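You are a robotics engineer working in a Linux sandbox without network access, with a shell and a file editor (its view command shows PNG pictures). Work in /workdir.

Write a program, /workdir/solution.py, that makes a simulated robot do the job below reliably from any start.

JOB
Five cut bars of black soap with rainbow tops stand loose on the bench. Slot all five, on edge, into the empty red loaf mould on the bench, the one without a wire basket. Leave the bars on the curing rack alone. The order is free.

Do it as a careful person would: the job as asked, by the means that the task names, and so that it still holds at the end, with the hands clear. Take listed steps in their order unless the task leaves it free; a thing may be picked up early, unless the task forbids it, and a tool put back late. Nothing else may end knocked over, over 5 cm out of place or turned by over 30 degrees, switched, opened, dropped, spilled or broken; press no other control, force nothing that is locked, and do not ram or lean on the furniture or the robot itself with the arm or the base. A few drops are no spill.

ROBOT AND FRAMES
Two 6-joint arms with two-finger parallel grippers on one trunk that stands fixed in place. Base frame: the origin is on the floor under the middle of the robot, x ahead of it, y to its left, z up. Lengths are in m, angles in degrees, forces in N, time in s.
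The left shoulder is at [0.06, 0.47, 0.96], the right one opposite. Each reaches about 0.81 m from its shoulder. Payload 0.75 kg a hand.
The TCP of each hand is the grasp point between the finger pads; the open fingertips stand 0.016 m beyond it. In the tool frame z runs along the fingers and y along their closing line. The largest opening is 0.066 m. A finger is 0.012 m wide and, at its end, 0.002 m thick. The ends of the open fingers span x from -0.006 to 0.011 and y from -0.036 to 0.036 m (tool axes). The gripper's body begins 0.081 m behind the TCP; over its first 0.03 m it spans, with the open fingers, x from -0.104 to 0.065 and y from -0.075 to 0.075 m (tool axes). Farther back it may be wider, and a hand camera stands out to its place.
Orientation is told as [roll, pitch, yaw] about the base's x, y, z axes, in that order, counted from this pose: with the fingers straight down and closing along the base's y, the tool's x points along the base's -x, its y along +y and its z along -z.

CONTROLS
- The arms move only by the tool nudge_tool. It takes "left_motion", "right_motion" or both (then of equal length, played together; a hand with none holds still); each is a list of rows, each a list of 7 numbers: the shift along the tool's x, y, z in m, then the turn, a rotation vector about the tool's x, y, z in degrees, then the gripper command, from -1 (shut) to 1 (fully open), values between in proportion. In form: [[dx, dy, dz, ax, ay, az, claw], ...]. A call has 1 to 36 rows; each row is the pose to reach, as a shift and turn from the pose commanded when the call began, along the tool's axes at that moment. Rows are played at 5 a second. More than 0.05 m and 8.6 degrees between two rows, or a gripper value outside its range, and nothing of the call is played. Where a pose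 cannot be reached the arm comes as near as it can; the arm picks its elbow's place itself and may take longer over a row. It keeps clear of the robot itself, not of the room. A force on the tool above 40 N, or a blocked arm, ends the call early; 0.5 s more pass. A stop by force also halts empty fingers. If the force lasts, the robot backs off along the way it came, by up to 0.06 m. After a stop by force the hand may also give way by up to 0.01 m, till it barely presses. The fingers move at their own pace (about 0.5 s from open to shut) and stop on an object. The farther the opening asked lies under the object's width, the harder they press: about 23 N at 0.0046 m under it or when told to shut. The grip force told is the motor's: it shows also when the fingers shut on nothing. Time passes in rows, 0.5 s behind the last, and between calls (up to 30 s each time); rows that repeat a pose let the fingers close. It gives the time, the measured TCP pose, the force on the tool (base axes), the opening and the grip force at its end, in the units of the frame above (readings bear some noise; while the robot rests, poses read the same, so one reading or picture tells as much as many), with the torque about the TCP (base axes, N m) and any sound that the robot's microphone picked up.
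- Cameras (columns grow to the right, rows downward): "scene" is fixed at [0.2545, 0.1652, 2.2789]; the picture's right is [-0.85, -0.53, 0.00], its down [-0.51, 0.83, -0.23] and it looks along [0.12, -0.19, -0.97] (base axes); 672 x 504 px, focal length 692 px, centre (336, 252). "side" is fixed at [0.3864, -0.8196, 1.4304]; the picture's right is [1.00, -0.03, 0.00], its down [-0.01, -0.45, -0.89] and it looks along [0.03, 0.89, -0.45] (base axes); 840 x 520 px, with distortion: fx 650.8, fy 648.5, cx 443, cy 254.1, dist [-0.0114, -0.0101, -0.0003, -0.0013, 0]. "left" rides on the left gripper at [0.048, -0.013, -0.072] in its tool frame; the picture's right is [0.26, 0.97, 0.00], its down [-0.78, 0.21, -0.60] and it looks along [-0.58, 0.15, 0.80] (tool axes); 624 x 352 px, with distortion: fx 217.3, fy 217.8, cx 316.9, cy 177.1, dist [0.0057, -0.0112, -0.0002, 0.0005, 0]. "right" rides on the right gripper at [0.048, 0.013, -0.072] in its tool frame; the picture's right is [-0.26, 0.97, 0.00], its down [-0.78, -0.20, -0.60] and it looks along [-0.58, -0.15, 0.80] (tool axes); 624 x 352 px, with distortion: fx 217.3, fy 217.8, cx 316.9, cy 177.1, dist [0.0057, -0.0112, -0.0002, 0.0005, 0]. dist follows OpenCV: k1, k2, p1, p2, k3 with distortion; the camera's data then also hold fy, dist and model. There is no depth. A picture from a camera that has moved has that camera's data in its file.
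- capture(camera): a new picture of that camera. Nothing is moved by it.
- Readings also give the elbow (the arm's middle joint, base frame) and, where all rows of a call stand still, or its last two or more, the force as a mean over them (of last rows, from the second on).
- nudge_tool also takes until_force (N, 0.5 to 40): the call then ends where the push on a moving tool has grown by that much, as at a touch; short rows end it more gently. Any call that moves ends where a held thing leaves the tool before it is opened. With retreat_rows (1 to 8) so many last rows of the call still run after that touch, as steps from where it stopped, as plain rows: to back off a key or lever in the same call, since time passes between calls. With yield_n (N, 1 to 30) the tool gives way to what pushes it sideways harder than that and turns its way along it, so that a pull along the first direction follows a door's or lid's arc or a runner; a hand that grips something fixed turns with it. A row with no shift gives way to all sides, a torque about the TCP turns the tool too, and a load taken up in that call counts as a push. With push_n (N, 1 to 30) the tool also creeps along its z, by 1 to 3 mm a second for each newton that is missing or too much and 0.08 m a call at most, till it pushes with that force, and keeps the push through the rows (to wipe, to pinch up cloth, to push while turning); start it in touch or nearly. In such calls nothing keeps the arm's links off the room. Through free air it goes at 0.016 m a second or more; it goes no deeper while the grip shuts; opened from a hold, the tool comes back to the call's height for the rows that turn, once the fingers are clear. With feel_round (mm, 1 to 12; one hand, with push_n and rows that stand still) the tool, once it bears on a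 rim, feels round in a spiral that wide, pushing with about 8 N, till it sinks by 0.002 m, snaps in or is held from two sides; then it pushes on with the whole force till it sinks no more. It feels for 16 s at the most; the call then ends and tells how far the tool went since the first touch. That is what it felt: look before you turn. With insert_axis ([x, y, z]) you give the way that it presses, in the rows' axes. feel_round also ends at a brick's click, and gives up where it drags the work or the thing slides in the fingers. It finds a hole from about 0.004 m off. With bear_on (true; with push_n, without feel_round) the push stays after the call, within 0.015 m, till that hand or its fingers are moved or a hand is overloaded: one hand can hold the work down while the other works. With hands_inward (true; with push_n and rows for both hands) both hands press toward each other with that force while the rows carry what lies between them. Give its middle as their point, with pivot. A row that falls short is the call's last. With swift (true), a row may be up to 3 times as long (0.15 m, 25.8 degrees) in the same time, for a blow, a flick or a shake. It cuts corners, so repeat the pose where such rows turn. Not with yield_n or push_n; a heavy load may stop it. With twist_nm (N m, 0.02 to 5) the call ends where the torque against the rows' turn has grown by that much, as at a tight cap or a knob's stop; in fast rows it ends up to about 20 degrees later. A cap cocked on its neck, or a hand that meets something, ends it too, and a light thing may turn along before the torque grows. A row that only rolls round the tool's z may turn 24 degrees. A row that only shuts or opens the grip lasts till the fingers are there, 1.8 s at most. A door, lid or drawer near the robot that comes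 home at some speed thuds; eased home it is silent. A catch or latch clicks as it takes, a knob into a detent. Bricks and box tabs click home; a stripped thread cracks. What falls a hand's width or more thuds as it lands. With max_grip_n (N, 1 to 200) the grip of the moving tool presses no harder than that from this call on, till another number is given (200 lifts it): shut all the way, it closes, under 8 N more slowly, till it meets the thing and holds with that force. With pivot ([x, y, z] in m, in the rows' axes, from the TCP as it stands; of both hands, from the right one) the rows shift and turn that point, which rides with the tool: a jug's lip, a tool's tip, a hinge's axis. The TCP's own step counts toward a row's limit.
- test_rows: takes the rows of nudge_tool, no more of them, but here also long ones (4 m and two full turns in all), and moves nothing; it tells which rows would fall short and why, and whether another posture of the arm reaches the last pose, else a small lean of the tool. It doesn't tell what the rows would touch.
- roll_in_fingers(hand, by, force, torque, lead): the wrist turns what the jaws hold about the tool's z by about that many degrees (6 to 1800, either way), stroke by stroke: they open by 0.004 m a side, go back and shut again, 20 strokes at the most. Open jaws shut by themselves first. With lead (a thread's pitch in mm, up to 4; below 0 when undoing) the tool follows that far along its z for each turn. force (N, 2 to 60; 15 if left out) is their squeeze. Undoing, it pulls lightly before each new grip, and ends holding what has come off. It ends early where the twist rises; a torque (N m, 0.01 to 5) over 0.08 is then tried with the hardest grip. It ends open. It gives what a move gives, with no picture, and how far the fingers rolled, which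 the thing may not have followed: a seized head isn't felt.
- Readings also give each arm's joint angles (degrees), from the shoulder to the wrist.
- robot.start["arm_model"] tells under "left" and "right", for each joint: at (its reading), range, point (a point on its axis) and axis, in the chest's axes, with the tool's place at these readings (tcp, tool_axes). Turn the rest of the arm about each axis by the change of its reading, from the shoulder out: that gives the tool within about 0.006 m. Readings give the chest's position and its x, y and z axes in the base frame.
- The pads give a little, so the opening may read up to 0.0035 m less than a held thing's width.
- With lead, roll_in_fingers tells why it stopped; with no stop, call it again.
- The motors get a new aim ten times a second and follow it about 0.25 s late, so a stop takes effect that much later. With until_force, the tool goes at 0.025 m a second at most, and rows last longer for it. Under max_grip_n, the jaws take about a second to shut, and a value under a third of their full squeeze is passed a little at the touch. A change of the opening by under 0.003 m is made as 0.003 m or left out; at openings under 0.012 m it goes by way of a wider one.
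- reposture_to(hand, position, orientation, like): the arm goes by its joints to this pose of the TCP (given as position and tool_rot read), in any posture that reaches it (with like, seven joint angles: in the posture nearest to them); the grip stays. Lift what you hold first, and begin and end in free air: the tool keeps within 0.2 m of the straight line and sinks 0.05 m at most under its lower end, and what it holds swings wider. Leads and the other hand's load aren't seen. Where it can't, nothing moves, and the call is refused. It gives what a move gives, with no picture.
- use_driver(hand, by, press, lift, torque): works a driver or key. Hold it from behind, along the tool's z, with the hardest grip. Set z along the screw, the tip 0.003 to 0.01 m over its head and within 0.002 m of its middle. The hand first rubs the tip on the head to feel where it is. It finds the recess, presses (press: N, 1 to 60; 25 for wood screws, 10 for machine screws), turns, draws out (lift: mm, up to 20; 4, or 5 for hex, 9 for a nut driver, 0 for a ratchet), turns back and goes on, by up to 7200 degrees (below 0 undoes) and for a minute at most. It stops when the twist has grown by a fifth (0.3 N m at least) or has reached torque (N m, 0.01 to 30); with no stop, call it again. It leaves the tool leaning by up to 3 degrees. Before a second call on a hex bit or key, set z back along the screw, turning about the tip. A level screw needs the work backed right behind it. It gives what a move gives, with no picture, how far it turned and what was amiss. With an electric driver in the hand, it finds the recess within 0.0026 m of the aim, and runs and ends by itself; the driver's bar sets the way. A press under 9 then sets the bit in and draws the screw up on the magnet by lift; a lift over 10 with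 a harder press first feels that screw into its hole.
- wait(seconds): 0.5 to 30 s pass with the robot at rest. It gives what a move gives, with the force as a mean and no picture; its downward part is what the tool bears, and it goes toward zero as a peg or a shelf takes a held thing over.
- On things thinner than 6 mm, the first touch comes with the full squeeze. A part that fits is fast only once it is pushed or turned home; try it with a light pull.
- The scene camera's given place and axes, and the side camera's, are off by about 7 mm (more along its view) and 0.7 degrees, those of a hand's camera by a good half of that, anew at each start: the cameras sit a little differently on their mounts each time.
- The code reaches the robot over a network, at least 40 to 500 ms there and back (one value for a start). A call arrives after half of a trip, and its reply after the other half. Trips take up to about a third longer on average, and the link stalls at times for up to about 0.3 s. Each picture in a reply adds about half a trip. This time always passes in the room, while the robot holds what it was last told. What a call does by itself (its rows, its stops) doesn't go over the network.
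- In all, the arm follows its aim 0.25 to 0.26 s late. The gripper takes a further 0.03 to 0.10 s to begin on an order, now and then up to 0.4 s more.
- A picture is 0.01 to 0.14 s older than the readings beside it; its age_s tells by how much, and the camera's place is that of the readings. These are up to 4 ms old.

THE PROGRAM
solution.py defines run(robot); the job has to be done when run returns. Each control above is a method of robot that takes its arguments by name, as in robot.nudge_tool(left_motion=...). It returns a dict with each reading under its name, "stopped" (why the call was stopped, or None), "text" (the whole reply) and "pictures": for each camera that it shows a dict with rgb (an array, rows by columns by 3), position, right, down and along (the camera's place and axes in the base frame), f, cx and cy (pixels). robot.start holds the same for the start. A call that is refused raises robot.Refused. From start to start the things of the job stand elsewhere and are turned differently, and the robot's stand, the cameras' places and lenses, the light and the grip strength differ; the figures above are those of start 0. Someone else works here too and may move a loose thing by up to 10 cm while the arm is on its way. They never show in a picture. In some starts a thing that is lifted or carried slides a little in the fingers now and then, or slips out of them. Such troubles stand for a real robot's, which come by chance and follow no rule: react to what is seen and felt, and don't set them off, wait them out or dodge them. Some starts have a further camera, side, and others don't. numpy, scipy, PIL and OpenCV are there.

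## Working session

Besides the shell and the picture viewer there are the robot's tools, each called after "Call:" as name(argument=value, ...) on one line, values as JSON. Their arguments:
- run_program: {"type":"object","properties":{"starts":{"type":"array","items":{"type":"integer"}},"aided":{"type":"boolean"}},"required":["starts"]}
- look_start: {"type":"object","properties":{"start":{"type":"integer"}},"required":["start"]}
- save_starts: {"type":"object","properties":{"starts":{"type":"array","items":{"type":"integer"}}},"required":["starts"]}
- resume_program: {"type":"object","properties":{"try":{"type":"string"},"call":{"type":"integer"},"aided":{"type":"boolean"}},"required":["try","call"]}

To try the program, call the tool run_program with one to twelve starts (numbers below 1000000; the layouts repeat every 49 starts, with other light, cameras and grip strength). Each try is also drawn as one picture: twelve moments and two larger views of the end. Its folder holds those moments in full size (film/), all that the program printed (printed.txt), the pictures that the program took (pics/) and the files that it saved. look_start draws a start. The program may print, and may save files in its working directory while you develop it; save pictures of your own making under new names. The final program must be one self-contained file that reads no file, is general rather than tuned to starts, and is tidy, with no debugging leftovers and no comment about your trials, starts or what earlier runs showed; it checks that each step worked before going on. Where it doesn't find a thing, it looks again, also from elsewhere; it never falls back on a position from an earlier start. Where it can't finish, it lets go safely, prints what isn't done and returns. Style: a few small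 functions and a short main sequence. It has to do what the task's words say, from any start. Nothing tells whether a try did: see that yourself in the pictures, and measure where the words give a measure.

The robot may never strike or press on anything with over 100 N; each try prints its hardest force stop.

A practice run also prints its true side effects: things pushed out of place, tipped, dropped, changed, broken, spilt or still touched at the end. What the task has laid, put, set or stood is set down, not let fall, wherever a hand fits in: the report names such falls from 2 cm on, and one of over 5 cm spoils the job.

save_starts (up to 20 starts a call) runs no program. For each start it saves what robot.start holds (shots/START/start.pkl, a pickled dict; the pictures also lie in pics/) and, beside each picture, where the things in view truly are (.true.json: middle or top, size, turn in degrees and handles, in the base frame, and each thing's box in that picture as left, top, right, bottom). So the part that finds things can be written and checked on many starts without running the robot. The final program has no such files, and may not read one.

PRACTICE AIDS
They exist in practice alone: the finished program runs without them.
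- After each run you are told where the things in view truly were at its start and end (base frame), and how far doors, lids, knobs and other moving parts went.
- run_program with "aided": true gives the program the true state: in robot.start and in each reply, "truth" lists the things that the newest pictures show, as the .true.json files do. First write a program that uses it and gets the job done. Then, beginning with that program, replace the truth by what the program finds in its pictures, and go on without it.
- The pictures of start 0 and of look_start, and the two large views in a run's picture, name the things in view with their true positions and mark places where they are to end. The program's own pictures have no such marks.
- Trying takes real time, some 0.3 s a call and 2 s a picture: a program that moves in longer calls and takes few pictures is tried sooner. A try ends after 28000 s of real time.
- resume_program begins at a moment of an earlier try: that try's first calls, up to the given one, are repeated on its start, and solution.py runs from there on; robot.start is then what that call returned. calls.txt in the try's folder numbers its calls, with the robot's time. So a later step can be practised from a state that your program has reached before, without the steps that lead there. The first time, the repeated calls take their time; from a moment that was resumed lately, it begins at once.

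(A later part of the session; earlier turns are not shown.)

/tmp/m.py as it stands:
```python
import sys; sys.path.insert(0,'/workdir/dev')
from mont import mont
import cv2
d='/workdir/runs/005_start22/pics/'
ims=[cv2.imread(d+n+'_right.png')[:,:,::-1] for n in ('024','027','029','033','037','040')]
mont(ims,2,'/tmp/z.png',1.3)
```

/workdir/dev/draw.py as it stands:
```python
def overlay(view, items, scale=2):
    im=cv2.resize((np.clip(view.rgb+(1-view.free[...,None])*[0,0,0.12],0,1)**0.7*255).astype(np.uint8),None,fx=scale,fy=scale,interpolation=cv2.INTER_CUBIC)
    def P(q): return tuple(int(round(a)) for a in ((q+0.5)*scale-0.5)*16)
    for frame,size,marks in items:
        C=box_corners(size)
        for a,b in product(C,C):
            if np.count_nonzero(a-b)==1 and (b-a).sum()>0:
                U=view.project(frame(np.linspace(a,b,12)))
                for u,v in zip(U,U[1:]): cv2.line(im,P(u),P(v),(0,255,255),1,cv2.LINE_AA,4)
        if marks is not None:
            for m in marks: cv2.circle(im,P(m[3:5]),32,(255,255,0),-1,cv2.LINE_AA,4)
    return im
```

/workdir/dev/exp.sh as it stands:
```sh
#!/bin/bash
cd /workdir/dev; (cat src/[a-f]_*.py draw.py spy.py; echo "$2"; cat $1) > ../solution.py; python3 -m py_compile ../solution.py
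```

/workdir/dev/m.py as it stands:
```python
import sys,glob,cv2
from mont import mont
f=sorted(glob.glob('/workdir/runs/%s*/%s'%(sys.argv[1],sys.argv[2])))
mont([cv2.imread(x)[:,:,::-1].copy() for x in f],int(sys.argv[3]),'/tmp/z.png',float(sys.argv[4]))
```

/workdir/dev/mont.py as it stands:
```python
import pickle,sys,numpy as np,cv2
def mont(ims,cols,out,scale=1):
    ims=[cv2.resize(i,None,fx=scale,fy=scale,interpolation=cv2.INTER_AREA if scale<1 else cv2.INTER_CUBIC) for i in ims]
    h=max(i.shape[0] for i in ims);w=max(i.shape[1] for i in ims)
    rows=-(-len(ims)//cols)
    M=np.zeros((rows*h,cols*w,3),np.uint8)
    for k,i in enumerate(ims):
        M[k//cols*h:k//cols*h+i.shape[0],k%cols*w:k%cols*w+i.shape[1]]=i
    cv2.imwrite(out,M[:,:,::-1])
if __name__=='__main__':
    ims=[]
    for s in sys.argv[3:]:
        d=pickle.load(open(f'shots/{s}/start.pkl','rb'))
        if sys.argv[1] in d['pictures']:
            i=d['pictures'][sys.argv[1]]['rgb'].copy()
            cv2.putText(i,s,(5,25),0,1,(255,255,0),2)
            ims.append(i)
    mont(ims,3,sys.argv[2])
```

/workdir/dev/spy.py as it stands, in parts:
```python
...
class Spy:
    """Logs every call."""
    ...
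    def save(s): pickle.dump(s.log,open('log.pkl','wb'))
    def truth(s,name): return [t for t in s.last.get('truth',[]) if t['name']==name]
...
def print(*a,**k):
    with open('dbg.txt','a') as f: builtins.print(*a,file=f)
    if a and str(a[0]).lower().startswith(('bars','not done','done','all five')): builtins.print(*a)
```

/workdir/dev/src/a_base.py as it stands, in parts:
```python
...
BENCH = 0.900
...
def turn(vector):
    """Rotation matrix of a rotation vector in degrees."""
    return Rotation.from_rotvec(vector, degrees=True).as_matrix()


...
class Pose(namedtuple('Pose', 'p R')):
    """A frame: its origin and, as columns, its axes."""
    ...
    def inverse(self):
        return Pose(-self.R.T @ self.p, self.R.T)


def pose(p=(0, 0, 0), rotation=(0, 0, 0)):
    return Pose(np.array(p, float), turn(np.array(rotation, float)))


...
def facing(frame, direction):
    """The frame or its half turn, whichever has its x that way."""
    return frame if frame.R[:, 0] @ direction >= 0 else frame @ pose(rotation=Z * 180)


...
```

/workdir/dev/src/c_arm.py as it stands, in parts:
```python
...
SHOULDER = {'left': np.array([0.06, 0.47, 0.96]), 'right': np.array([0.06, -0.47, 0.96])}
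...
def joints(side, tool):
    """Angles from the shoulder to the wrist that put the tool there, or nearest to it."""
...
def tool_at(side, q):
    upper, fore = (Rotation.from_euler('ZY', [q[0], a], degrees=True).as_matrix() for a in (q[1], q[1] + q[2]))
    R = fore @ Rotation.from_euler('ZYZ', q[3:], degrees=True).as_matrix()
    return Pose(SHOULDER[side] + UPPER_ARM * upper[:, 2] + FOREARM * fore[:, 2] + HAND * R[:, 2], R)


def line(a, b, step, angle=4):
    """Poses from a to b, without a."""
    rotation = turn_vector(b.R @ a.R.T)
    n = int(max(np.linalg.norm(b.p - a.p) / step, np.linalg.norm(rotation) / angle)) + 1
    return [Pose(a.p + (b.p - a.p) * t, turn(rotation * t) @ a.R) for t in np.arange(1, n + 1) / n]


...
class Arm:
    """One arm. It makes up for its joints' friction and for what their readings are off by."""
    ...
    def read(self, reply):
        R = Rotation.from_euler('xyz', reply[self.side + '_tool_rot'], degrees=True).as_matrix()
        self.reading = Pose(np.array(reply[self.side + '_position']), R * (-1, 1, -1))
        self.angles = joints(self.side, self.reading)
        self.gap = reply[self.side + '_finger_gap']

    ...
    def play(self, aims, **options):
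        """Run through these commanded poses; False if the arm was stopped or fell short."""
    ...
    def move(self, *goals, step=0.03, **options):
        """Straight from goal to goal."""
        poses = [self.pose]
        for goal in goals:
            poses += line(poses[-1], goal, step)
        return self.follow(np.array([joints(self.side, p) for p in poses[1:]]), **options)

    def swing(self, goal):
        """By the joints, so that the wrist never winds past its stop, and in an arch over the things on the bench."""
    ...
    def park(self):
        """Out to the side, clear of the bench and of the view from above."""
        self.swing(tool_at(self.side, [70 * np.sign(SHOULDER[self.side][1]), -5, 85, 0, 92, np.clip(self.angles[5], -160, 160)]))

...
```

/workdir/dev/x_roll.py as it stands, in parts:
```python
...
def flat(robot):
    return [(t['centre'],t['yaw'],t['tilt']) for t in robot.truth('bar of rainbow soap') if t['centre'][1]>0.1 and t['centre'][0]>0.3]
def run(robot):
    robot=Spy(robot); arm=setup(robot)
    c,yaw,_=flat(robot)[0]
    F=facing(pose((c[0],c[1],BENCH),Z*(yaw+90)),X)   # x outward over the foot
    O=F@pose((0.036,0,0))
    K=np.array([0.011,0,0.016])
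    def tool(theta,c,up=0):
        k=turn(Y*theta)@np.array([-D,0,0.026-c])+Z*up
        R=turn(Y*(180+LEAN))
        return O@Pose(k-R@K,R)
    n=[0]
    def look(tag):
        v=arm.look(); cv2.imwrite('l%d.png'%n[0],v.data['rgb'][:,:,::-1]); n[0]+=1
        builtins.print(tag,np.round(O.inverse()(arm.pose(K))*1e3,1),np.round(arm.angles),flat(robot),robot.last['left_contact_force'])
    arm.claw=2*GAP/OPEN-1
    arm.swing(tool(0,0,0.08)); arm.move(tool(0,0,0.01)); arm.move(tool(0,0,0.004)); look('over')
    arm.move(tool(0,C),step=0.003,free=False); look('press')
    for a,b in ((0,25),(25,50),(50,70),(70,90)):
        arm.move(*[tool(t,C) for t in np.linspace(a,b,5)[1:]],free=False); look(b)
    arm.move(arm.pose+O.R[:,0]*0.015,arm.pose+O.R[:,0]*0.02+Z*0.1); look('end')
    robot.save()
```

View /tmp/z.png

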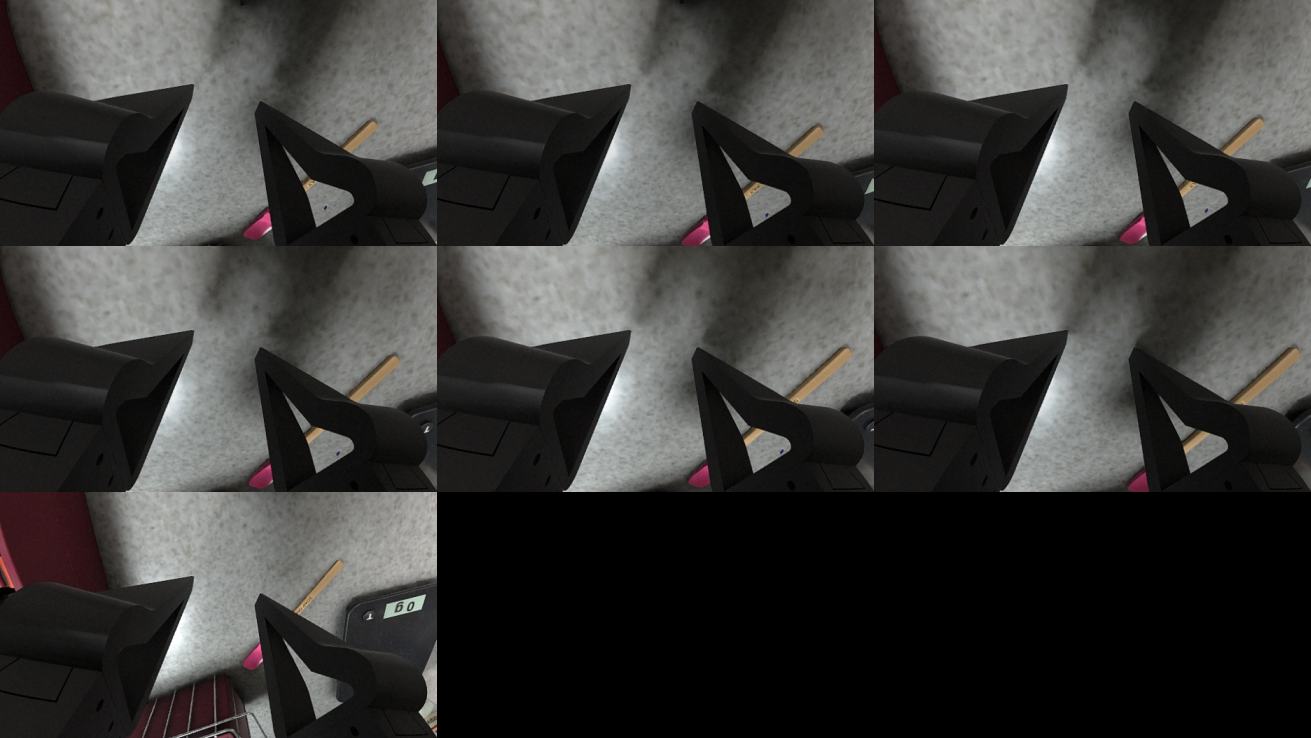

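```bash
cd /workdir/dev; cat > x_topple.py <<'E'
def setup(robot):
    arm=Arm(robot,'left'); arm.error=np.array([1.0,0.5,-0.1,0.2,-0.1,-0.5]); arm.mount=pose((-0.001,0.0017,0.0038)).inverse()
    return arm
def flat(robot):
    return [(t['centre'],t['yaw'],t['tilt']) for t in robot.truth('bar of rainbow soap') if t['centre'][1]>0.1 and t['centre'][0]>0.33]
def run(robot):
    robot=Spy(robot); arm=setup(robot)
    Arm(robot,'right').park()
    F=facing(pose((0.392,0.218,BENCH),Z*(-116+90)),X)
    R=turn(Y*(180-12))
    arm.claw=0.3
    arm.swing(F@Pose(np.array([-0.04,0,0.15]),R))
    for x,z in ((-0.04,0.045),(-0.02,0.045),(-0.015,0.045),(-0.01,0.045),(-0.005,0.045),(0,0.045),(0.005,0.045)):
        arm.move(F@Pose(np.array([x,0,z]),R),step=0.01); arm.look(); builtins.print(np.round(F.inverse()(arm.pose.p)*1e3),flat(robot))
    arm.move(F@Pose(np.array([-0.02,0,0.12]),R)); arm.look(); builtins.print(flat(robot))
    robot.save()
E
./exp.sh x_topple.py ""
```

```text
(no output)
```

Call:
run_program(starts=[3], aided=true)

```text
start 3: the program ran to its end; ended at 26 s after 19 calls; force stops 0; side effects: none; picture: runs/019_start3/film.png
truly, at the start (base frame, m): bar of rainbow soap middle [0.289, 0.259, 0.936], turned 170.0 degrees; spare mould top [0.352, 0.002, 0.906], turned 165.0 degrees; bar of rainbow soap middle [0.28, -0.293, 0.936], turned 117.0 degrees; bar of rainbow soap middle [0.392, 0.218, 0.936], turned -116.0 degrees; bar of rainbow soap middle [0.375, -0.299, 0.936], turned -118.0 degrees; bar of rainbow soap middle [0.481, -0.242, 0.936], turned -133.0 degrees; empty loaf mould middle [0.352, 0.002, 0.947], turned 165.0 degrees; pink spatula spoon middle [0.562, 0.258, 0.904], turned -47.0 degrees
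truly, at the end (base frame, m): bar of rainbow soap middle [0.289, 0.259, 0.936], turned 170.0 degrees; spare mould top [0.352, 0.002, 0.906], turned 165.0 degrees; bar of rainbow soap middle [0.28, -0.293, 0.936], turned 117.0 degrees; bar of rainbow soap middle [0.438, 0.195, 0.913], turned -117.0 degrees; bar of rainbow soap middle [0.375, -0.299, 0.936], turned -118.0 degrees; bar of rainbow soap middle [0.481, -0.242, 0.936], turned -133.0 degrees; pink spatula spoon middle [0.562, 0.258, 0.904], turned -47.0 degrees; empty loaf mould middle [0.352, 0.002, 0.947], turned 165.0 degrees; kitchen scale tare button middle [0.574, 0.37, 0.919], slid to -0.0 (shut 0.0, open 0.002); lid middle [0.3, -1.005, 1.106], turned -110.0 degrees; soap trimming middle [0.373, -0.824, 0.906], turned -18.0 degrees; washing-up liquid middle [0.3, -1.005, 1.006], turned -110.0 degrees; soap trimming middle [0.402, -0.781, 0.904], turned -65.0 degrees; soap trimming middle [0.368, -0.913, 0.905], turned 76.0 degrees; soap trimming middle [0.401, -0.867, 0.904], turned 29.0 degrees; kitchen scale middle [0.66, 0.425, 0.909], turned -90.0 degrees
truly, parts that move: kitchen scale tare button slides from 0 (shut) to 2 (open) mm: -0 at the start, -0 to -0 on the way, -0 at the end
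[-41.   1.  45.] [([0.392, 0.218, 0.936], -116.0, 0)]
[-22.  -0.  44.] [([0.392, 0.218, 0.936], -116.0, 0)]
[-17.  -4.  45.] [([0.395, 0.216, 0.936], -117.0, 0)]
[-10.   1.  45.] [([0.4, 0.214, 0.937], -117.0, 4)]
[-4.  1. 45.] [([0.404, 0.212, 0.938], -117.0, 8)]
[ 0. -0. 45.] [([0.41, 0.209, 0.938], -117.0, 17)]
[ 5. -1. 45.] [([0.438, 0.195, 0.913], -117.0, 90)]
[([0.438, 0.195, 0.913], -117.0, 90)]
```

```bash
cd /workdir/dev; sed -i "s/t\['centre'\]\[0\]>0.3\]/t['centre'][0]>0.33]/; s/Z\*(yaw+90)),X)/Z*(yaw+90)),-X)/" x_roll.py; ./exp.sh x_roll.py "D=0.006;C=0.005;LEAN=12;GAP=0.045"
```

```text
(no output)
```

Call:
resume_program(try="019_start3", call=19, aided=true)

```text
start 3: the program ran to its end; ended at 48 s after 17 calls; force stops 0; side effects: none; picture: runs/020_start3/film.png
truly, at the start (base frame, m): bar of rainbow soap middle [0.289, 0.259, 0.936], turned 170.0 degrees; spare mould top [0.352, 0.002, 0.906], turned 165.0 degrees; bar of rainbow soap middle [0.28, -0.293, 0.936], turned 117.0 degrees; bar of rainbow soap middle [0.392, 0.218, 0.936], turned -116.0 degrees; bar of rainbow soap middle [0.375, -0.299, 0.936], turned -118.0 degrees; bar of rainbow soap middle [0.481, -0.242, 0.936], turned -133.0 degrees; empty loaf mould middle [0.352, 0.002, 0.947], turned 165.0 degrees; pink spatula spoon middle [0.562, 0.258, 0.904], turned -47.0 degrees
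truly, at the end (base frame, m): bar of rainbow soap middle [0.289, 0.259, 0.936], turned 170.0 degrees; spare mould top [0.352, 0.002, 0.906], turned 165.0 degrees; bar of rainbow soap middle [0.28, -0.293, 0.936], turned 117.0 degrees; bar of rainbow soap middle [0.438, 0.194, 0.913], turned -117.0 degrees; bar of rainbow soap middle [0.375, -0.299, 0.936], turned -118.0 degrees; bar of rainbow soap middle [0.481, -0.242, 0.936], turned -133.0 degrees; empty loaf mould middle [0.352, 0.002, 0.947], turned 165.0 degrees; pink spatula spoon middle [0.562, 0.258, 0.904], turned -47.0 degrees; kitchen scale tare button middle [0.574, 0.37, 0.919], slid to -0.0 (shut 0.0, open 0.002); lid middle [0.3, -1.005, 1.106], turned -110.0 degrees; soap trimming middle [0.373, -0.824, 0.906], turned -18.0 degrees; washing-up liquid middle [0.3, -1.005, 1.006], turned -110.0 degrees; soap trimming middle [0.402, -0.781, 0.904], turned -65.0 degrees; soap trimming middle [0.368, -0.913, 0.905], turned 76.0 degrees; soap trimming middle [0.401, -0.867, 0.904], turned 29.0 degrees; kitchen scale middle [0.66, 0.425, 0.909], turned -90.0 degrees
truly, parts that move: kitchen scale tare button slides from 0 (shut) to 2 (open) mm: -0 at the start, -0 to -0 on the way, -0 at the end
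over [-7.8 -0.8 31.8] [-39.  19.  91.   3.  57. 169.] [([0.438, 0.195, 0.913], -117.0, 90)] [0.4, -2.1, 5.4]
press [-9.6  0.1 25.3] [-39.  20.  92.   3.  56. 167.] [([0.438, 0.194, 0.913], -117.0, 90)] [4.7, -1.6, 13.6]
25 [ 0.9  2.2 34.9] [-39.  17.  94.   2.  56. 168.] [([0.438, 0.194, 0.913], -117.0, 90)] [13.2, -9.8, 0.4]
50 [ 9.2  1.5 31.1] [-40.  16.  97.   3.  54. 167.] [([0.438, 0.194, 0.913], -117.0, 90)] [11.4, -9.3, 0.4]
70 [15.4  3.  25.2] [-40.  15.  98.   2.  53. 167.] [([0.438, 0.194, 0.913], -117.0, 90)] [12.4, -9.7, 1.3]
90 [18.9  1.   8.4] [-40.  17. 100.   3.  51. 167.] [([0.438, 0.194, 0.913], -117.0, 90)] [1.1, -0.6, 6.6]
end [ 40.1   3.2 120.9] [-41.   6.  91.   3.  69. 167.] [([0.438, 0.194, 0.913], -117.0, 90)] [0.4, -1.9, -8.4]
```

```bash
cd /workdir/dev; python3 m.py 020 'l?.png' 3 0.7
```

```text
(no output)
```

View /tmp/z.png

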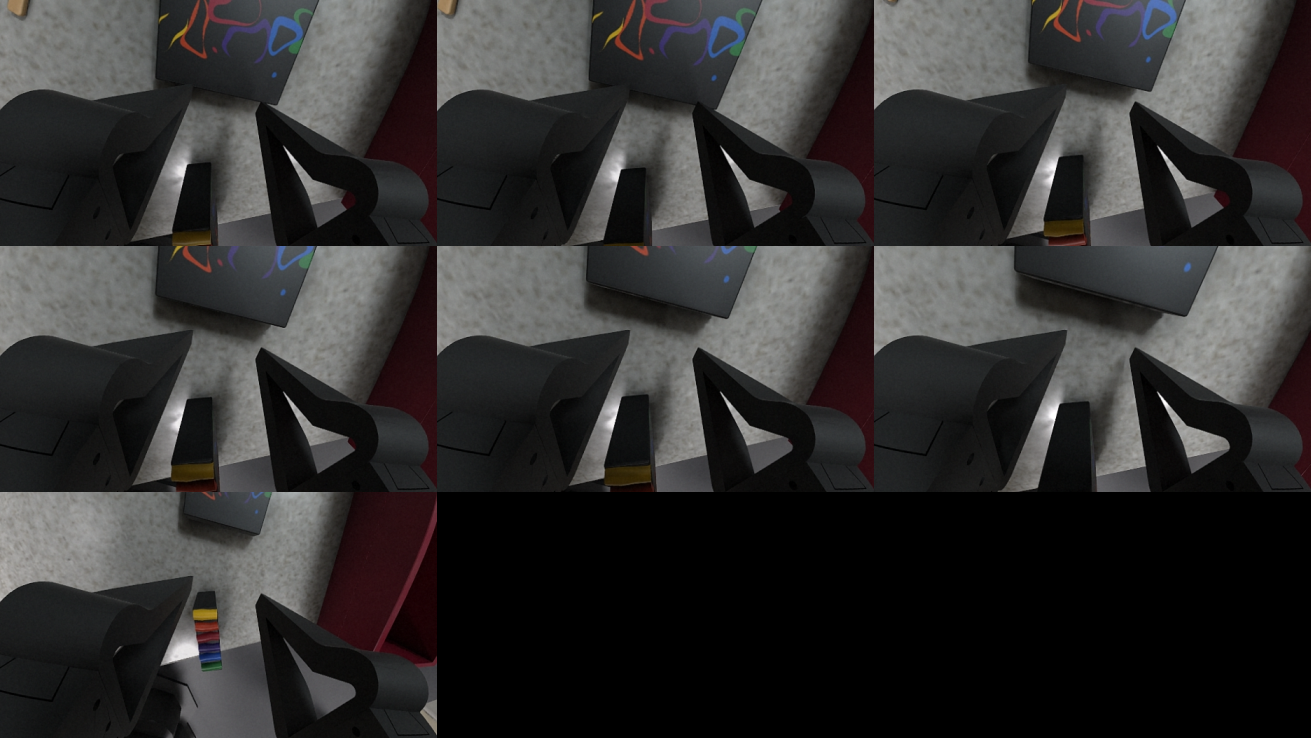

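```bash
cd /workdir/dev; cat > lagdata.py <<'E'
import sys,pickle,glob
exec(''.join(open('/workdir/dev/'+f).read() for f in ('src/a_base.py','src/b_vision.py','src/c_arm.py')))
def rd(r,s):
    R=Rotation.from_euler('xyz',r[s+'_tool_rot'],degrees=True).as_matrix()*(-1,1,-1); return Pose(np.array(r[s+'_position']),R)
def data(run,s):
    log=pickle.load(open(glob.glob('/workdir/runs/%s*/log.pkl'%run)[0],'rb'))
    aim=rd(log[0][2],s); q=joints(s,aim); out=[]
    for i,(n,k,r) in enumerate(log):
        if n!='nudge_tool' or s+'_motion' not in k: continue
        rows=np.array(k[s+'_motion']); aims=[aim@pose(x[:3],x[3:6]) for x in rows]
        C=np.array([joints(s,a) for a in [aim]+aims]); now=rd(r,s); q1=joints(s,now)
        bad=bool(r['stopped'] or 'out of reach' in r['text'])
        out.append(dict(i=i,C=C,q0=q,q1=q1,bad=bad,z=now.p[2],gap=r[s+'_finger_gap'],F=r[s+'_contact_force'],held=0.02<r[s+'_finger_gap']<0.03))
        aim=now if bad else aims[-1]; q=q1
    return out
if __name__=='__main__':
    D={(run,s):data(run,s) for run in ('012_start22','013_start0','013_start1','013_start2','013_start3') for s in SHOULDER}
    pickle.dump(D,open('/tmp/lag.pkl','wb'))
E
python3 lagdata.py; cat > t_lag.py <<'E'
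import pickle,numpy as np,cv2
D=pickle.load(open('/tmp/lag.pkl','rb'))
keys=[('013_start1','right'),('013_start0','left'),('013_start3','left'),('012_start22','right')]
W,H=230,220
im=np.full((H*len(keys),W*6,3),255,np.uint8)
for a,k in enumerate(keys):
    for j in range(6):
        ox,oy=j*W,a*H
        cv2.rectangle(im,(ox,oy),(ox+W,oy+H),(0,0,0))
        for y in range(-4,5): cv2.line(im,(ox,int(oy+H/2-y*25)),(ox+W,int(oy+H/2-y*25)),(220,220,220) if y else (120,120,120))
        for d in D[k]:
            if d['bad']: continue
            mv=d['q1'][j]-d['q0'][j]; lag=d['q1'][j]-d['C'][-1][j]
            if abs(mv)<0.3: continue
            q=np.radians(d['q1'])
            x={1:(np.sin(q[1])+0.6*np.sin(q[1]+q[2]))/1.6,2:np.sin(q[1]+q[2]),4:np.sin(q[1]+q[2]+q[4])}.get(j,np.log10(abs(mv))/3+0.25)
            last=d['C'][-1][j]-d['C'][max(-4,-len(d['C']))][j]
            cv2.circle(im,(int(ox+20+x*190),int(oy+H/2-np.clip(lag,-4.3,4.3)*25)),3 if d['held'] else 2,(255,0,0) if last>0 else (0,0,255),1 if d['held'] else -1)
        cv2.putText(im,'%s %s j%d'%(k[0][4:],k[1][0],j),(ox+3,oy+12),0,0.4,(0,0,0))
cv2.imwrite('/tmp/z.png',im[:,:,::-1])
E
python3 t_lag.py
```

```text
(no output)
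```

View /tmp/z.png

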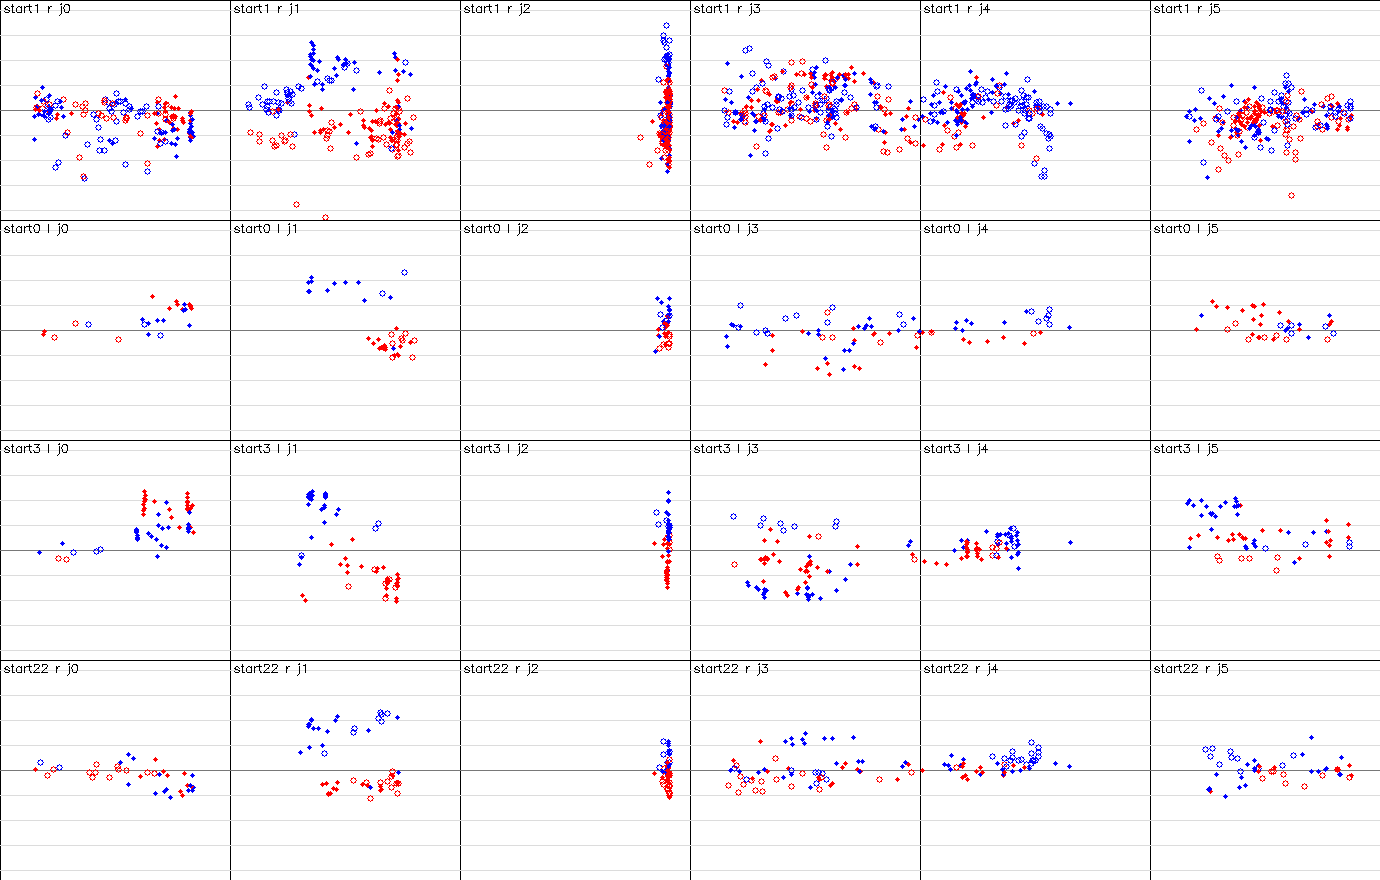

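```bash
cd /workdir/dev; python3 - <<'E'
import pickle,numpy as np
np.set_printoptions(suppress=True,linewidth=200)
D=pickle.load(open('/tmp/lag.pkl','rb'))
for k,n in ((('013_start3','left'),34),(('013_start1','right'),30)):
  print(k)
  for d in D[k][:n]:
    print(d['i'],len(d['C'])-1,'BAD' if d['bad'] else '',np.round(d['q1']).astype(int),'mv',np.round(d['q1']-d['q0']).astype(int),'lag',np.round(d['q1']-d['C'][-1],1))
E
python3 - <<'E'
import pickle
log=pickle.load(open('/workdir/runs/013_start3/log.pkl','rb'))
print(log[6][2]['text'][:1500]); print(log[6][1]['left_motion'][:2])
E
```

```text
('013_start3', 'left')
1 20  [ 27   9  68  -1  99 -60] mv [ 88 -28  38  -1 -15   1] lag [ 0.9  1.6  0.4 -1.3 -0.   0.8]
2 11  [ 72  -4  86  -1  92 -59] mv [ 44 -14  18   0  -7   1] lag [ 1.3  2.   0.3 -1.3  0.1  1.4]
6 20  [ -12   10   72  -31   80 -112] mv [-83  14 -14 -29 -12 -52] lag [ 0.9 -0.6  0.8 -0.6  0.2  0.7]
7 6  [ -33   13   69  -37   77 -125] mv [-21   4  -3  -7  -3 -13] lag [ 0.6 -0.6  0.7 -0.3  0.   0.7]
9 12  [ -59   -4   86    0   55 -157] mv [-26 -18  17  37 -22 -33] lag [ 0.4  0.5 -0.2 -0.6  0.3  0.7]
11 11  [ -85   13   69   37   78 -174] mv [-26  17 -17  37  23 -16] lag [-0.3 -0.9  0.9  0.2  0.1 -0.5]
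13 20  [  12    2   79   13   86 -164] mv [ 97 -11  10 -24   9  10] lag [ 0.7  1.1  0.1 -1.2 -0.4  0.8]
14 13  [  70   -4   85   -1   92 -159] mv [ 58  -6   6 -14   5   5] lag [ 0.9  2.2  0.3 -0.9 -0.3  0.8]
103 20  [  43    5   80    4   93 -102] mv [-27   9  -5   4   1  56] lag [ 1.4  0.2  0.9 -1.5 -0.6  0.7]
104 20  [ 15  12  75   9  95 -49] mv [-28   7  -5   6   2  53] lag [ 1.  -0.3  0.9 -1.3 -0.5  0.3]
105 20  [-16  20  68  16  96  12] mv [-31   8  -6   7   2  62] lag [ 0.9 -0.7  0.7 -1.1 -0.4  0.4]
106 12  [-47  28  62  23  98  70] mv [-31   8  -6   7   2  58] lag [ 0.2 -0.8  0.4 -0.4 -0.2 -0.3]
108 3  [-47  28  62  23  99  71] mv [0 0 0 0 0 0] lag [ 0.1 -0.7  0.2 -0.4  0.   0.1]
109 3  [-47  28  71  23  90  68] mv [ 0  0  9  0 -8 -3] lag [-0.  -0.6 -0.5 -0.4  0.3  0. ]
111 5  [-47  29  77  23  84  65] mv [ 0  1  6  0 -7 -3] lag [-0.1 -0.8 -0.3 -0.4  0.2  0.1]
112 3  [-47  29  77  23  84  65] mv [0 0 0 0 0 0] lag [-0.1 -0.8 -0.3 -0.4  0.1 -0.1]
114 6  [-47  27  56  24 105  74] mv [  0  -2 -21   0  21   9] lag [ 0.  -0.8  0.9 -0.6 -0.4 -0.3]
115 20 BAD [-47  27  53  20 104  59] mv [  0   0  -3  -3  -1 -15] lag [  3.1  -6.8  15.6  21.1   4.2 102.9]
117 20  [47  1 78  3 95 61] mv [ 94 -26  25 -17  -9   2] lag [ 1.8  1.6 -0.9 -1.6  0.4  1.8]
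118 6  [70 -5 85 -1 92 61] mv [23 -6  6 -4 -2  0] lag [ 1.9  2.1 -0.8 -1.7  0.4  1.7]
120 20  [-15 -10  99  12  73 114] mv [-85  -4  15  13 -20  53] lag [ 1.5 -0.3 -0.5 -0.9  0.6  1.2]
121 9  [-51 -11 106  18  65 134] mv [-36  -1   6   7  -8  20] lag [ 0.1 -0.6  0.2  0.5  0.6 -0.3]
123 3  [-51 -11 106  18  64 134] mv [0 0 0 0 0 0] lag [-0.1 -0.7  0.4  0.7  0.2 -0.1]
124 4  [-52  -8 113  20  57 130] mv [-1  3  7  1 -8 -4] lag [ 0.2 -1.8  0.2  0.4  0.6  0.1]
126 5  [-52  -5 118  22  49 126] mv [ 0  3  5  2 -7 -4] lag [ 0.4 -2.   0.3  0.4  0.5  0.4]
127 3  [-52  -5 118  22  49 126] mv [0 0 0 0 0 0] lag [ 0.4 -2.   0.2  0.3  0.6  0.5]
129 6  [-53 -10  98  19  74 135] mv [ -1  -5 -20  -3  24   9] lag [-0.4 -0.2  1.   0.8  0.3 -0.8]
130 20  [-53  14  65   2  84  14] mv [   0   24  -33  -17   10 -121] lag [-0.1 -1.4  1.2  1.   0.1  0.3]
131 20  [ -53   38   32  -16   94 -107] mv [   0   24  -33  -18   10 -121] lag [-0.2 -1.2  1.   1.1  0.1  0.1]
132 5  [ -53   42   26  -20   96 -131] mv [  0   4  -6  -4   2 -24] lag [-0.2 -1.5  1.5  0.9 -0.2  0.2]
134 5  [ -56   29   57  -17   73 -128] mv [ -3 -13  31   2 -23   3] lag [ 0.   1.1  0.3  1.1  0.6 -0.3]
136 3  [ -57   27   59  -18   70 -126] mv [-1 -2  3 -1 -3  1] lag [-0.1  0.9  0.6  1.3  0.1 -0.4]
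137 5  [ -56   27   61  -19   69 -125] mv [ 1  0  2  0 -1  1] lag [-0.4  0.8  0.   1.3  0.8 -0.3]
138 17  [ -59   33   56  -10   74 -131] mv [-3  6 -5  9  5 -6] lag [-0.1 -1.3  0.9  0.5 -0.2  0.1]
('013_start1', 'right')
3 20  [-47   0  80   1  95  49] mv [-97 -17  20   1 -10  -1] lag [-1.   1.9 -0.7  1.2  0.8 -1. ]
4 6  [-71  -5  86   1  92  49] mv [-24  -4   6   0  -3   0] lag [-1.1  1.8  0.2  1.1  0.3 -1. ]
17 20  [-38   0  82  -7  88  -6] mv [ 34   5  -4  -8  -4 -55] lag [-1.2  0.1  0.7  1.5  0.1 -0.7]
18 20  [ 16   7  75 -21  82 -89] mv [ 54   6  -6 -14  -6 -82] lag [-0.8 -0.7  0.9  1.2 -0.1 -0. ]
19 19  [  73   14   67  -37   77 -173] mv [ 57   8  -8 -16  -5 -84] lag [ 0.1 -0.2 -0.2 -0.   0.6  0.2]
21 20  [ 65   8  73 -23  69 -48] mv [ -8  -7   6  14  -8 125] lag [ 0.4  1.4 -0.7 -0.4  0.7 -0.3]
22 20  [55  1 81 -8 60 83] mv [-10  -7   8  15  -9 131] lag [ 0.1  1.  -0.3 -0.1  0.2 -0.2]
23 13  [ 49  -3  85   0  54 162] mv [-6 -4  4  9 -5 79] lag [ 0.3  1.  -0.4 -0.3  0.2  0.3]
25 12  [ 23  13  68  37  78 128] mv [-26  16 -17  37  23 -34] lag [-0.1 -0.9  0.5  0.   0.1  0.2]
27 20  [-66  -3  85   3  91 127] mv [-89 -17  16 -34  14  -1] lag [-1.   2.   0.1  1.5 -0.2 -0.8]
28 2  [-71  -4  85   1  92 127] mv [-5 -1  1 -2  1  0] lag [-1.2  2.   0.1  1.3 -0.2 -0.9]
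30 20  [-44  -6  89  -6  90  72] mv [ 27  -2   4  -7  -2 -55] lag [-1.5  1.3  0.1  1.4  0.  -0.7]
31 20  [-16  -4  92 -14  89  19] mv [ 29   2   3  -8  -1 -54] lag [-1.2 -0.2 -0.3  1.3  0.1 -0.6]
32 20  [ 13  -3  96 -22  88 -34] mv [ 29   1   4  -8  -1 -53] lag [-0.8 -0.9 -0.1  1.  -0.1 -0.2]
33 19  [ 39   0  99 -30  86 -82] mv [ 26   4   3  -7  -1 -48] lag [-0.5 -0.8 -0.1  0.7 -0.3  0.1]
35 3  [ 39   0  99 -30  86 -82] mv [0 0 0 0 0 0] lag [-0.2 -0.7 -0.1  0.3 -0.2  0.2]
36 3  [ 39   1 106 -31  80 -79] mv [ 0  1  7  0 -7  4] lag [-0.3 -0.9 -0.1  0.4 -0.4 -0.3]
38 5  [ 39   4 110 -31  74 -74] mv [ 0  3  5 -1 -6  5] lag [ 0.2 -0.8 -0.5  0.5  0.3 -0. ]
39 3  [ 39   4 111 -31  74 -74] mv [0 0 0 0 0 0] lag [ 0.  -0.8 -0.4  0.4  0.1 -0.1]
41 6  [ 39  -2  92 -29  94 -87] mv [  0  -6 -19   2  21 -13] lag [-0.2  1.2  0.6  0.4 -0.4  0.3]
42 20  [40 20 56  1 93 29] mv [  0  22 -36  30  -2 116] lag [-0.1 -0.1  0.   0.1  0.5 -0.4]
43 18  [ 39  43  26  26  90 128] mv [  0  23 -29  26  -3  99] lag [-0.1 -0.6  1.2 -0.1  0.  -0.1]
45 6  [ 37  48  25  23  79 121] mv [ -2   5  -1  -3 -11  -7] lag [-0.2  0.5 -1.3  0.   1.2  0.3]
47 3 BAD [ 37  48  29  23  76 121] mv [ 0  0  4 -1 -3 -1] lag [-0.1  2.8 -0.9  0.4  0.9  0.3]
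48 3  [ 37  46  34  23  73 119] mv [ 0 -2  4  0 -3 -1] lag [-0.2  1.9 -0.7 -0.1  0.5 -0.1]
49 17  [ 40  54  18  13  83 124] mv [  3   8 -15 -10  10   5] lag [-0.1 -0.3 -0.2 -0.1  0.2  0.1]
51 9 BAD [ 40  51  21  13  84 124] mv [ 0 -2  3  0  1  0] lag [ 0.1 11.1 -5.5 -0.  -4.1 -1. ]
53 20  [ 26  17  69  11 112  23] mv [ -14  -34   48   -2   29 -102] lag [-0.1  1.6 -0.2  0.5 -0.8 -0.2]
54 1  [ 26  17  69  11 113  23] mv [0 0 0 0 0 0] lag [-0.1  1.5 -0.1  0.5 -0.7 -0.2]
55 5 BAD [ 26  15  80  11 102  22] mv [  0  -2  10   0 -10  -1] lag [ 0.2 -3.8 -6.   1.1  8.7  1.5]
clock: 20.1
left_position: [0.4378, 0.2888, 1.1396]
left_tool_rot: [-5.5, 35.0, 98.6]
left_contact_force: [-12.2, 4.0, -7.5]
left_moment: [0.27, 0.28, -0.19]
left_finger_gap: 0.0659
left_finger_force: 0.0
left_joint angles: [11.8, -1.5, 0.0, 83.6, 30.7, 80.0, 111.4]
left_elbow: [0.1111, 0.4592, 1.2612]
right_position: [0.1605, -0.7487, 1.1121]
right_tool_rot: [6.0, -4.0, -119.5]
right_contact_force: [4.1, -10.1, 5.9]
right_moment: [0.32, 0.0, 0.0]
right_finger_gap: 0.0659
right_finger_force: 0.1
right_joint angles: [-70.8, -15.9, 0.0, 97.2, 1.0, 91.6, 48.6]
right_elbow: [0.052, -0.4459, 1.2649]
left joints allow a turn about the tool's z of: [280.0, -60.0]
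chest position: [-0.0, 0.0001, 0.9599]
chest axes: [[1.0, 0.0, 0.0], [0.0, 1.0, 0.0], [0.0, 0.0, 1.0]]
[[0.01886497939620535, -0.022900829982196114, 0.013626605667374059, 0.12500504825776731, 4.074913535186881, 1.3129932967638864, 1.0], [0.042114373346030465, -0.03844274032479933, 0.013345950517695937, 1.281350150126556, 5.753133391308446, 2.8201000079380494, 1.0]]
```

```bash
cd /workdir/dev; cat > x_lag.py <<'E'
def run(robot):
    robot=Spy(robot); rng=np.random.default_rng(1); out=[]
    s='right'; arm=Arm(robot,s); Arm(robot,'left').park()
    r=robot.last
    rep=robot.reposture_to(hand=s,position=r[s+'_position'],orientation=r[s+'_tool_rot'],like=r[s+'_joint angles'])
    builtins.print(r['clock'],[l for l in rep['text'].split('\n') if not l.startswith(('left','chest'))][-4:], np.round(np.array(rep[s+'_position'])-arm.aim.p,4))
    arm.read(rep)
    def go(q):
        q0=arm.angles; c0=joints(s,arm.aim); n=int(abs(q-c0).max()/3)+2
        aims=[arm.aim]
        for t in np.linspace(0,1,n+1)[1:]: aims+=line(aims[-1],tool_at(s,c0+(q-c0)*t),0.045,8)
        ok=arm.play(aims[1:]+aims[-1:]); out.append((c0,q,q0,arm.angles,ok,robot.last[s+'_contact_force']))
    for base in ([40,30,45,20,85,30],[10,5,85,-20,80,30],[30,42,28,-20,80,40]):
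        base=np.array(base,float); go(base)
        for k in range(7): go(base+rng.choice([-1,1],6)*rng.uniform(0,3,6))
        q=base.copy()
        for k in range(10):
            q=q+(0.5 if k<5 else -0.7); go(q)
    pickle.dump(out,open('lag.pkl','wb'))
E
./exp.sh x_lag.py ""
```

```text
(no output)
```

Call:
run_program(starts=[1,3])

```text
start 1: the program ran to its end; ended at 104 s after 58 calls; force stops 0; side effects: none; picture: runs/021_start1/film.png
truly, at the start (base frame, m): bar of rainbow soap middle [0.371, 0.224, 0.936], turned 75.0 degrees; spare mould top [0.435, -0.05, 0.906], turned 0.0 degrees; bar of rainbow soap middle [0.333, -0.36, 0.936], turned 120.0 degrees; bar of rainbow soap middle [0.481, 0.127, 0.936], turned -99.0 degrees; bar of rainbow soap middle [0.39, -0.166, 0.936], turned 61.0 degrees; bar of rainbow soap middle [0.535, -0.258, 0.936], turned 59.0 degrees; empty loaf mould middle [0.435, -0.05, 0.947], turned 0.0 degrees; pink spatula spoon middle [0.612, 0.208, 0.904], turned -47.0 degrees
truly, at the end (base frame, m): bar of rainbow soap middle [0.371, 0.224, 0.936], turned 75.0 degrees; spare mould top [0.435, -0.05, 0.906], turned 0.0 degrees; bar of rainbow soap middle [0.333, -0.36, 0.936], turned 120.0 degrees; bar of rainbow soap middle [0.481, 0.127, 0.936], turned -99.0 degrees; bar of rainbow soap middle [0.39, -0.166, 0.936], turned 61.0 degrees; bar of rainbow soap middle [0.535, -0.258, 0.936], turned 59.0 degrees; cup of green batter middle [0.72, -0.375, 0.95], turned -80.0 degrees; wire basket middle [0.764, -0.048, 0.957], turned -79.0 degrees; rainbow soap loaf middle [0.765, -0.05, 0.952]; loaf mould middle [0.765, -0.05, 0.953], turned -79.0 degrees; empty loaf mould middle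 [0.435, -0.05, 0.947], turned 0.0 degrees; teaspoon middle [0.82, -0.315, 0.907], turned -10.0 degrees; teal spatula spoon middle [0.68, -0.475, 0.904], turned 6.0 degrees; lid middle [0.88, -0.41, 1.008], turned -100.0 degrees; batch card middle [0.355, 0.945, 0.9], turned 0.0 degrees; swirl stick middle [0.68, -0.525, 0.903], turned 1.0 degrees
truly, parts that move: key of the stick blender slides from 0 (shut) to 3 (open) mm: -0 at the start, -0 to -0 on the way, -0 at the end; dial turns from 0 (shut) to 355 (open) degrees: 0 at the start, 0 to 0 on the way, 0 at the end; top left drawer unit drawer slides from 0 (shut) to 475 (open) mm: 0 at the start, 0 to 0 on the way, 0 at the end; top right drawer unit drawer slides from 0 (shut) to 475 (open) mm: 0 at the start, 0 to 0 on the way, 0 at the end; microwave door turns from 0 (shut) to 100 (open) degrees: 0 at the start, 0 to 0 on the way, 0 at the end
9.0 ['right_finger_gap: 0.0661', 'right_finger_force: 0.1', 'right_joint angles: [49.8, 5.3, 0.0, 71.1, 0.1, 104.3, 49.5]', 'right_elbow: [0.116, -0.404, 1.2528]'] [-0.0001  0.0003 -0.0003]

start 3: the program ran to its end; ended at 90 s after 58 calls; force stops 0; side effects: none; picture: runs/021_start3/film.png
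truly, at the start (base frame, m): bar of rainbow soap middle [0.289, 0.259, 0.936], turned 170.0 degrees; spare mould top [0.352, 0.002, 0.906], turned 165.0 degrees; bar of rainbow soap middle [0.28, -0.293, 0.936], turned 117.0 degrees; bar of rainbow soap middle [0.392, 0.218, 0.936], turned -116.0 degrees; bar of rainbow soap middle [0.375, -0.299, 0.936], turned -118.0 degrees; bar of rainbow soap middle [0.481, -0.242, 0.936], turned -133.0 degrees; empty loaf mould middle [0.352, 0.002, 0.947], turned 165.0 degrees; pink spatula spoon middle [0.562, 0.258, 0.904], turned -47.0 degrees
truly, at the end (base frame, m): bar of rainbow soap middle [0.289, 0.259, 0.936], turned 170.0 degrees; spare mould top [0.352, 0.002, 0.906], turned 165.0 degrees; bar of rainbow soap middle [0.28, -0.293, 0.936], turned 117.0 degrees; bar of rainbow soap middle [0.392, 0.218, 0.936], turned -116.0 degrees; bar of rainbow soap middle [0.375, -0.299, 0.936], turned -118.0 degrees; bar of rainbow soap middle [0.481, -0.242, 0.936], turned -133.0 degrees; cup of green batter middle [0.67, -0.325, 0.95], turned -80.0 degrees; lid middle [0.83, -0.36, 1.008], turned -100.0 degrees; teaspoon middle [0.77, -0.265, 0.907], turned -10.0 degrees; teal spatula spoon middle [0.63, -0.425, 0.904], turned 6.0 degrees; wire basket middle [0.714, 0.002, 0.957], turned -79.0 degrees; rainbow soap loaf middle [0.715, -0.001, 0.952]; bottle of patchouli oil middle [0.83, -0.36, 0.956], turned -100.0 degrees; loaf mould middle [0.715, 0.0, 0.953], turned -79.0 degrees; swirl stick middle [0.63, -0.475, 0.903], turned 1.0 degrees; empty mixing cup middle [0.57, -0.575, 0.95], turned -90.0 degrees
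truly, parts that move: kitchen scale tare button slides from 0 (shut) to 2 (open) mm: -0 at the start, -0 to -0 on the way, -0 at the end; microwave door turns from 0 (shut) to 100 (open) degrees: 0 at the start, 0 to 0 on the way, 0 at the end
8.4 ['right_finger_gap: 0.0659', 'right_finger_force: 0.0', 'right_joint angles: [49.2, 1.7, 0.0, 69.8, 0.0, 109.0, 49.1]', 'right_elbow: [0.105, -0.418, 1.258]'] [0.0002 0.0003 0.0002]
```

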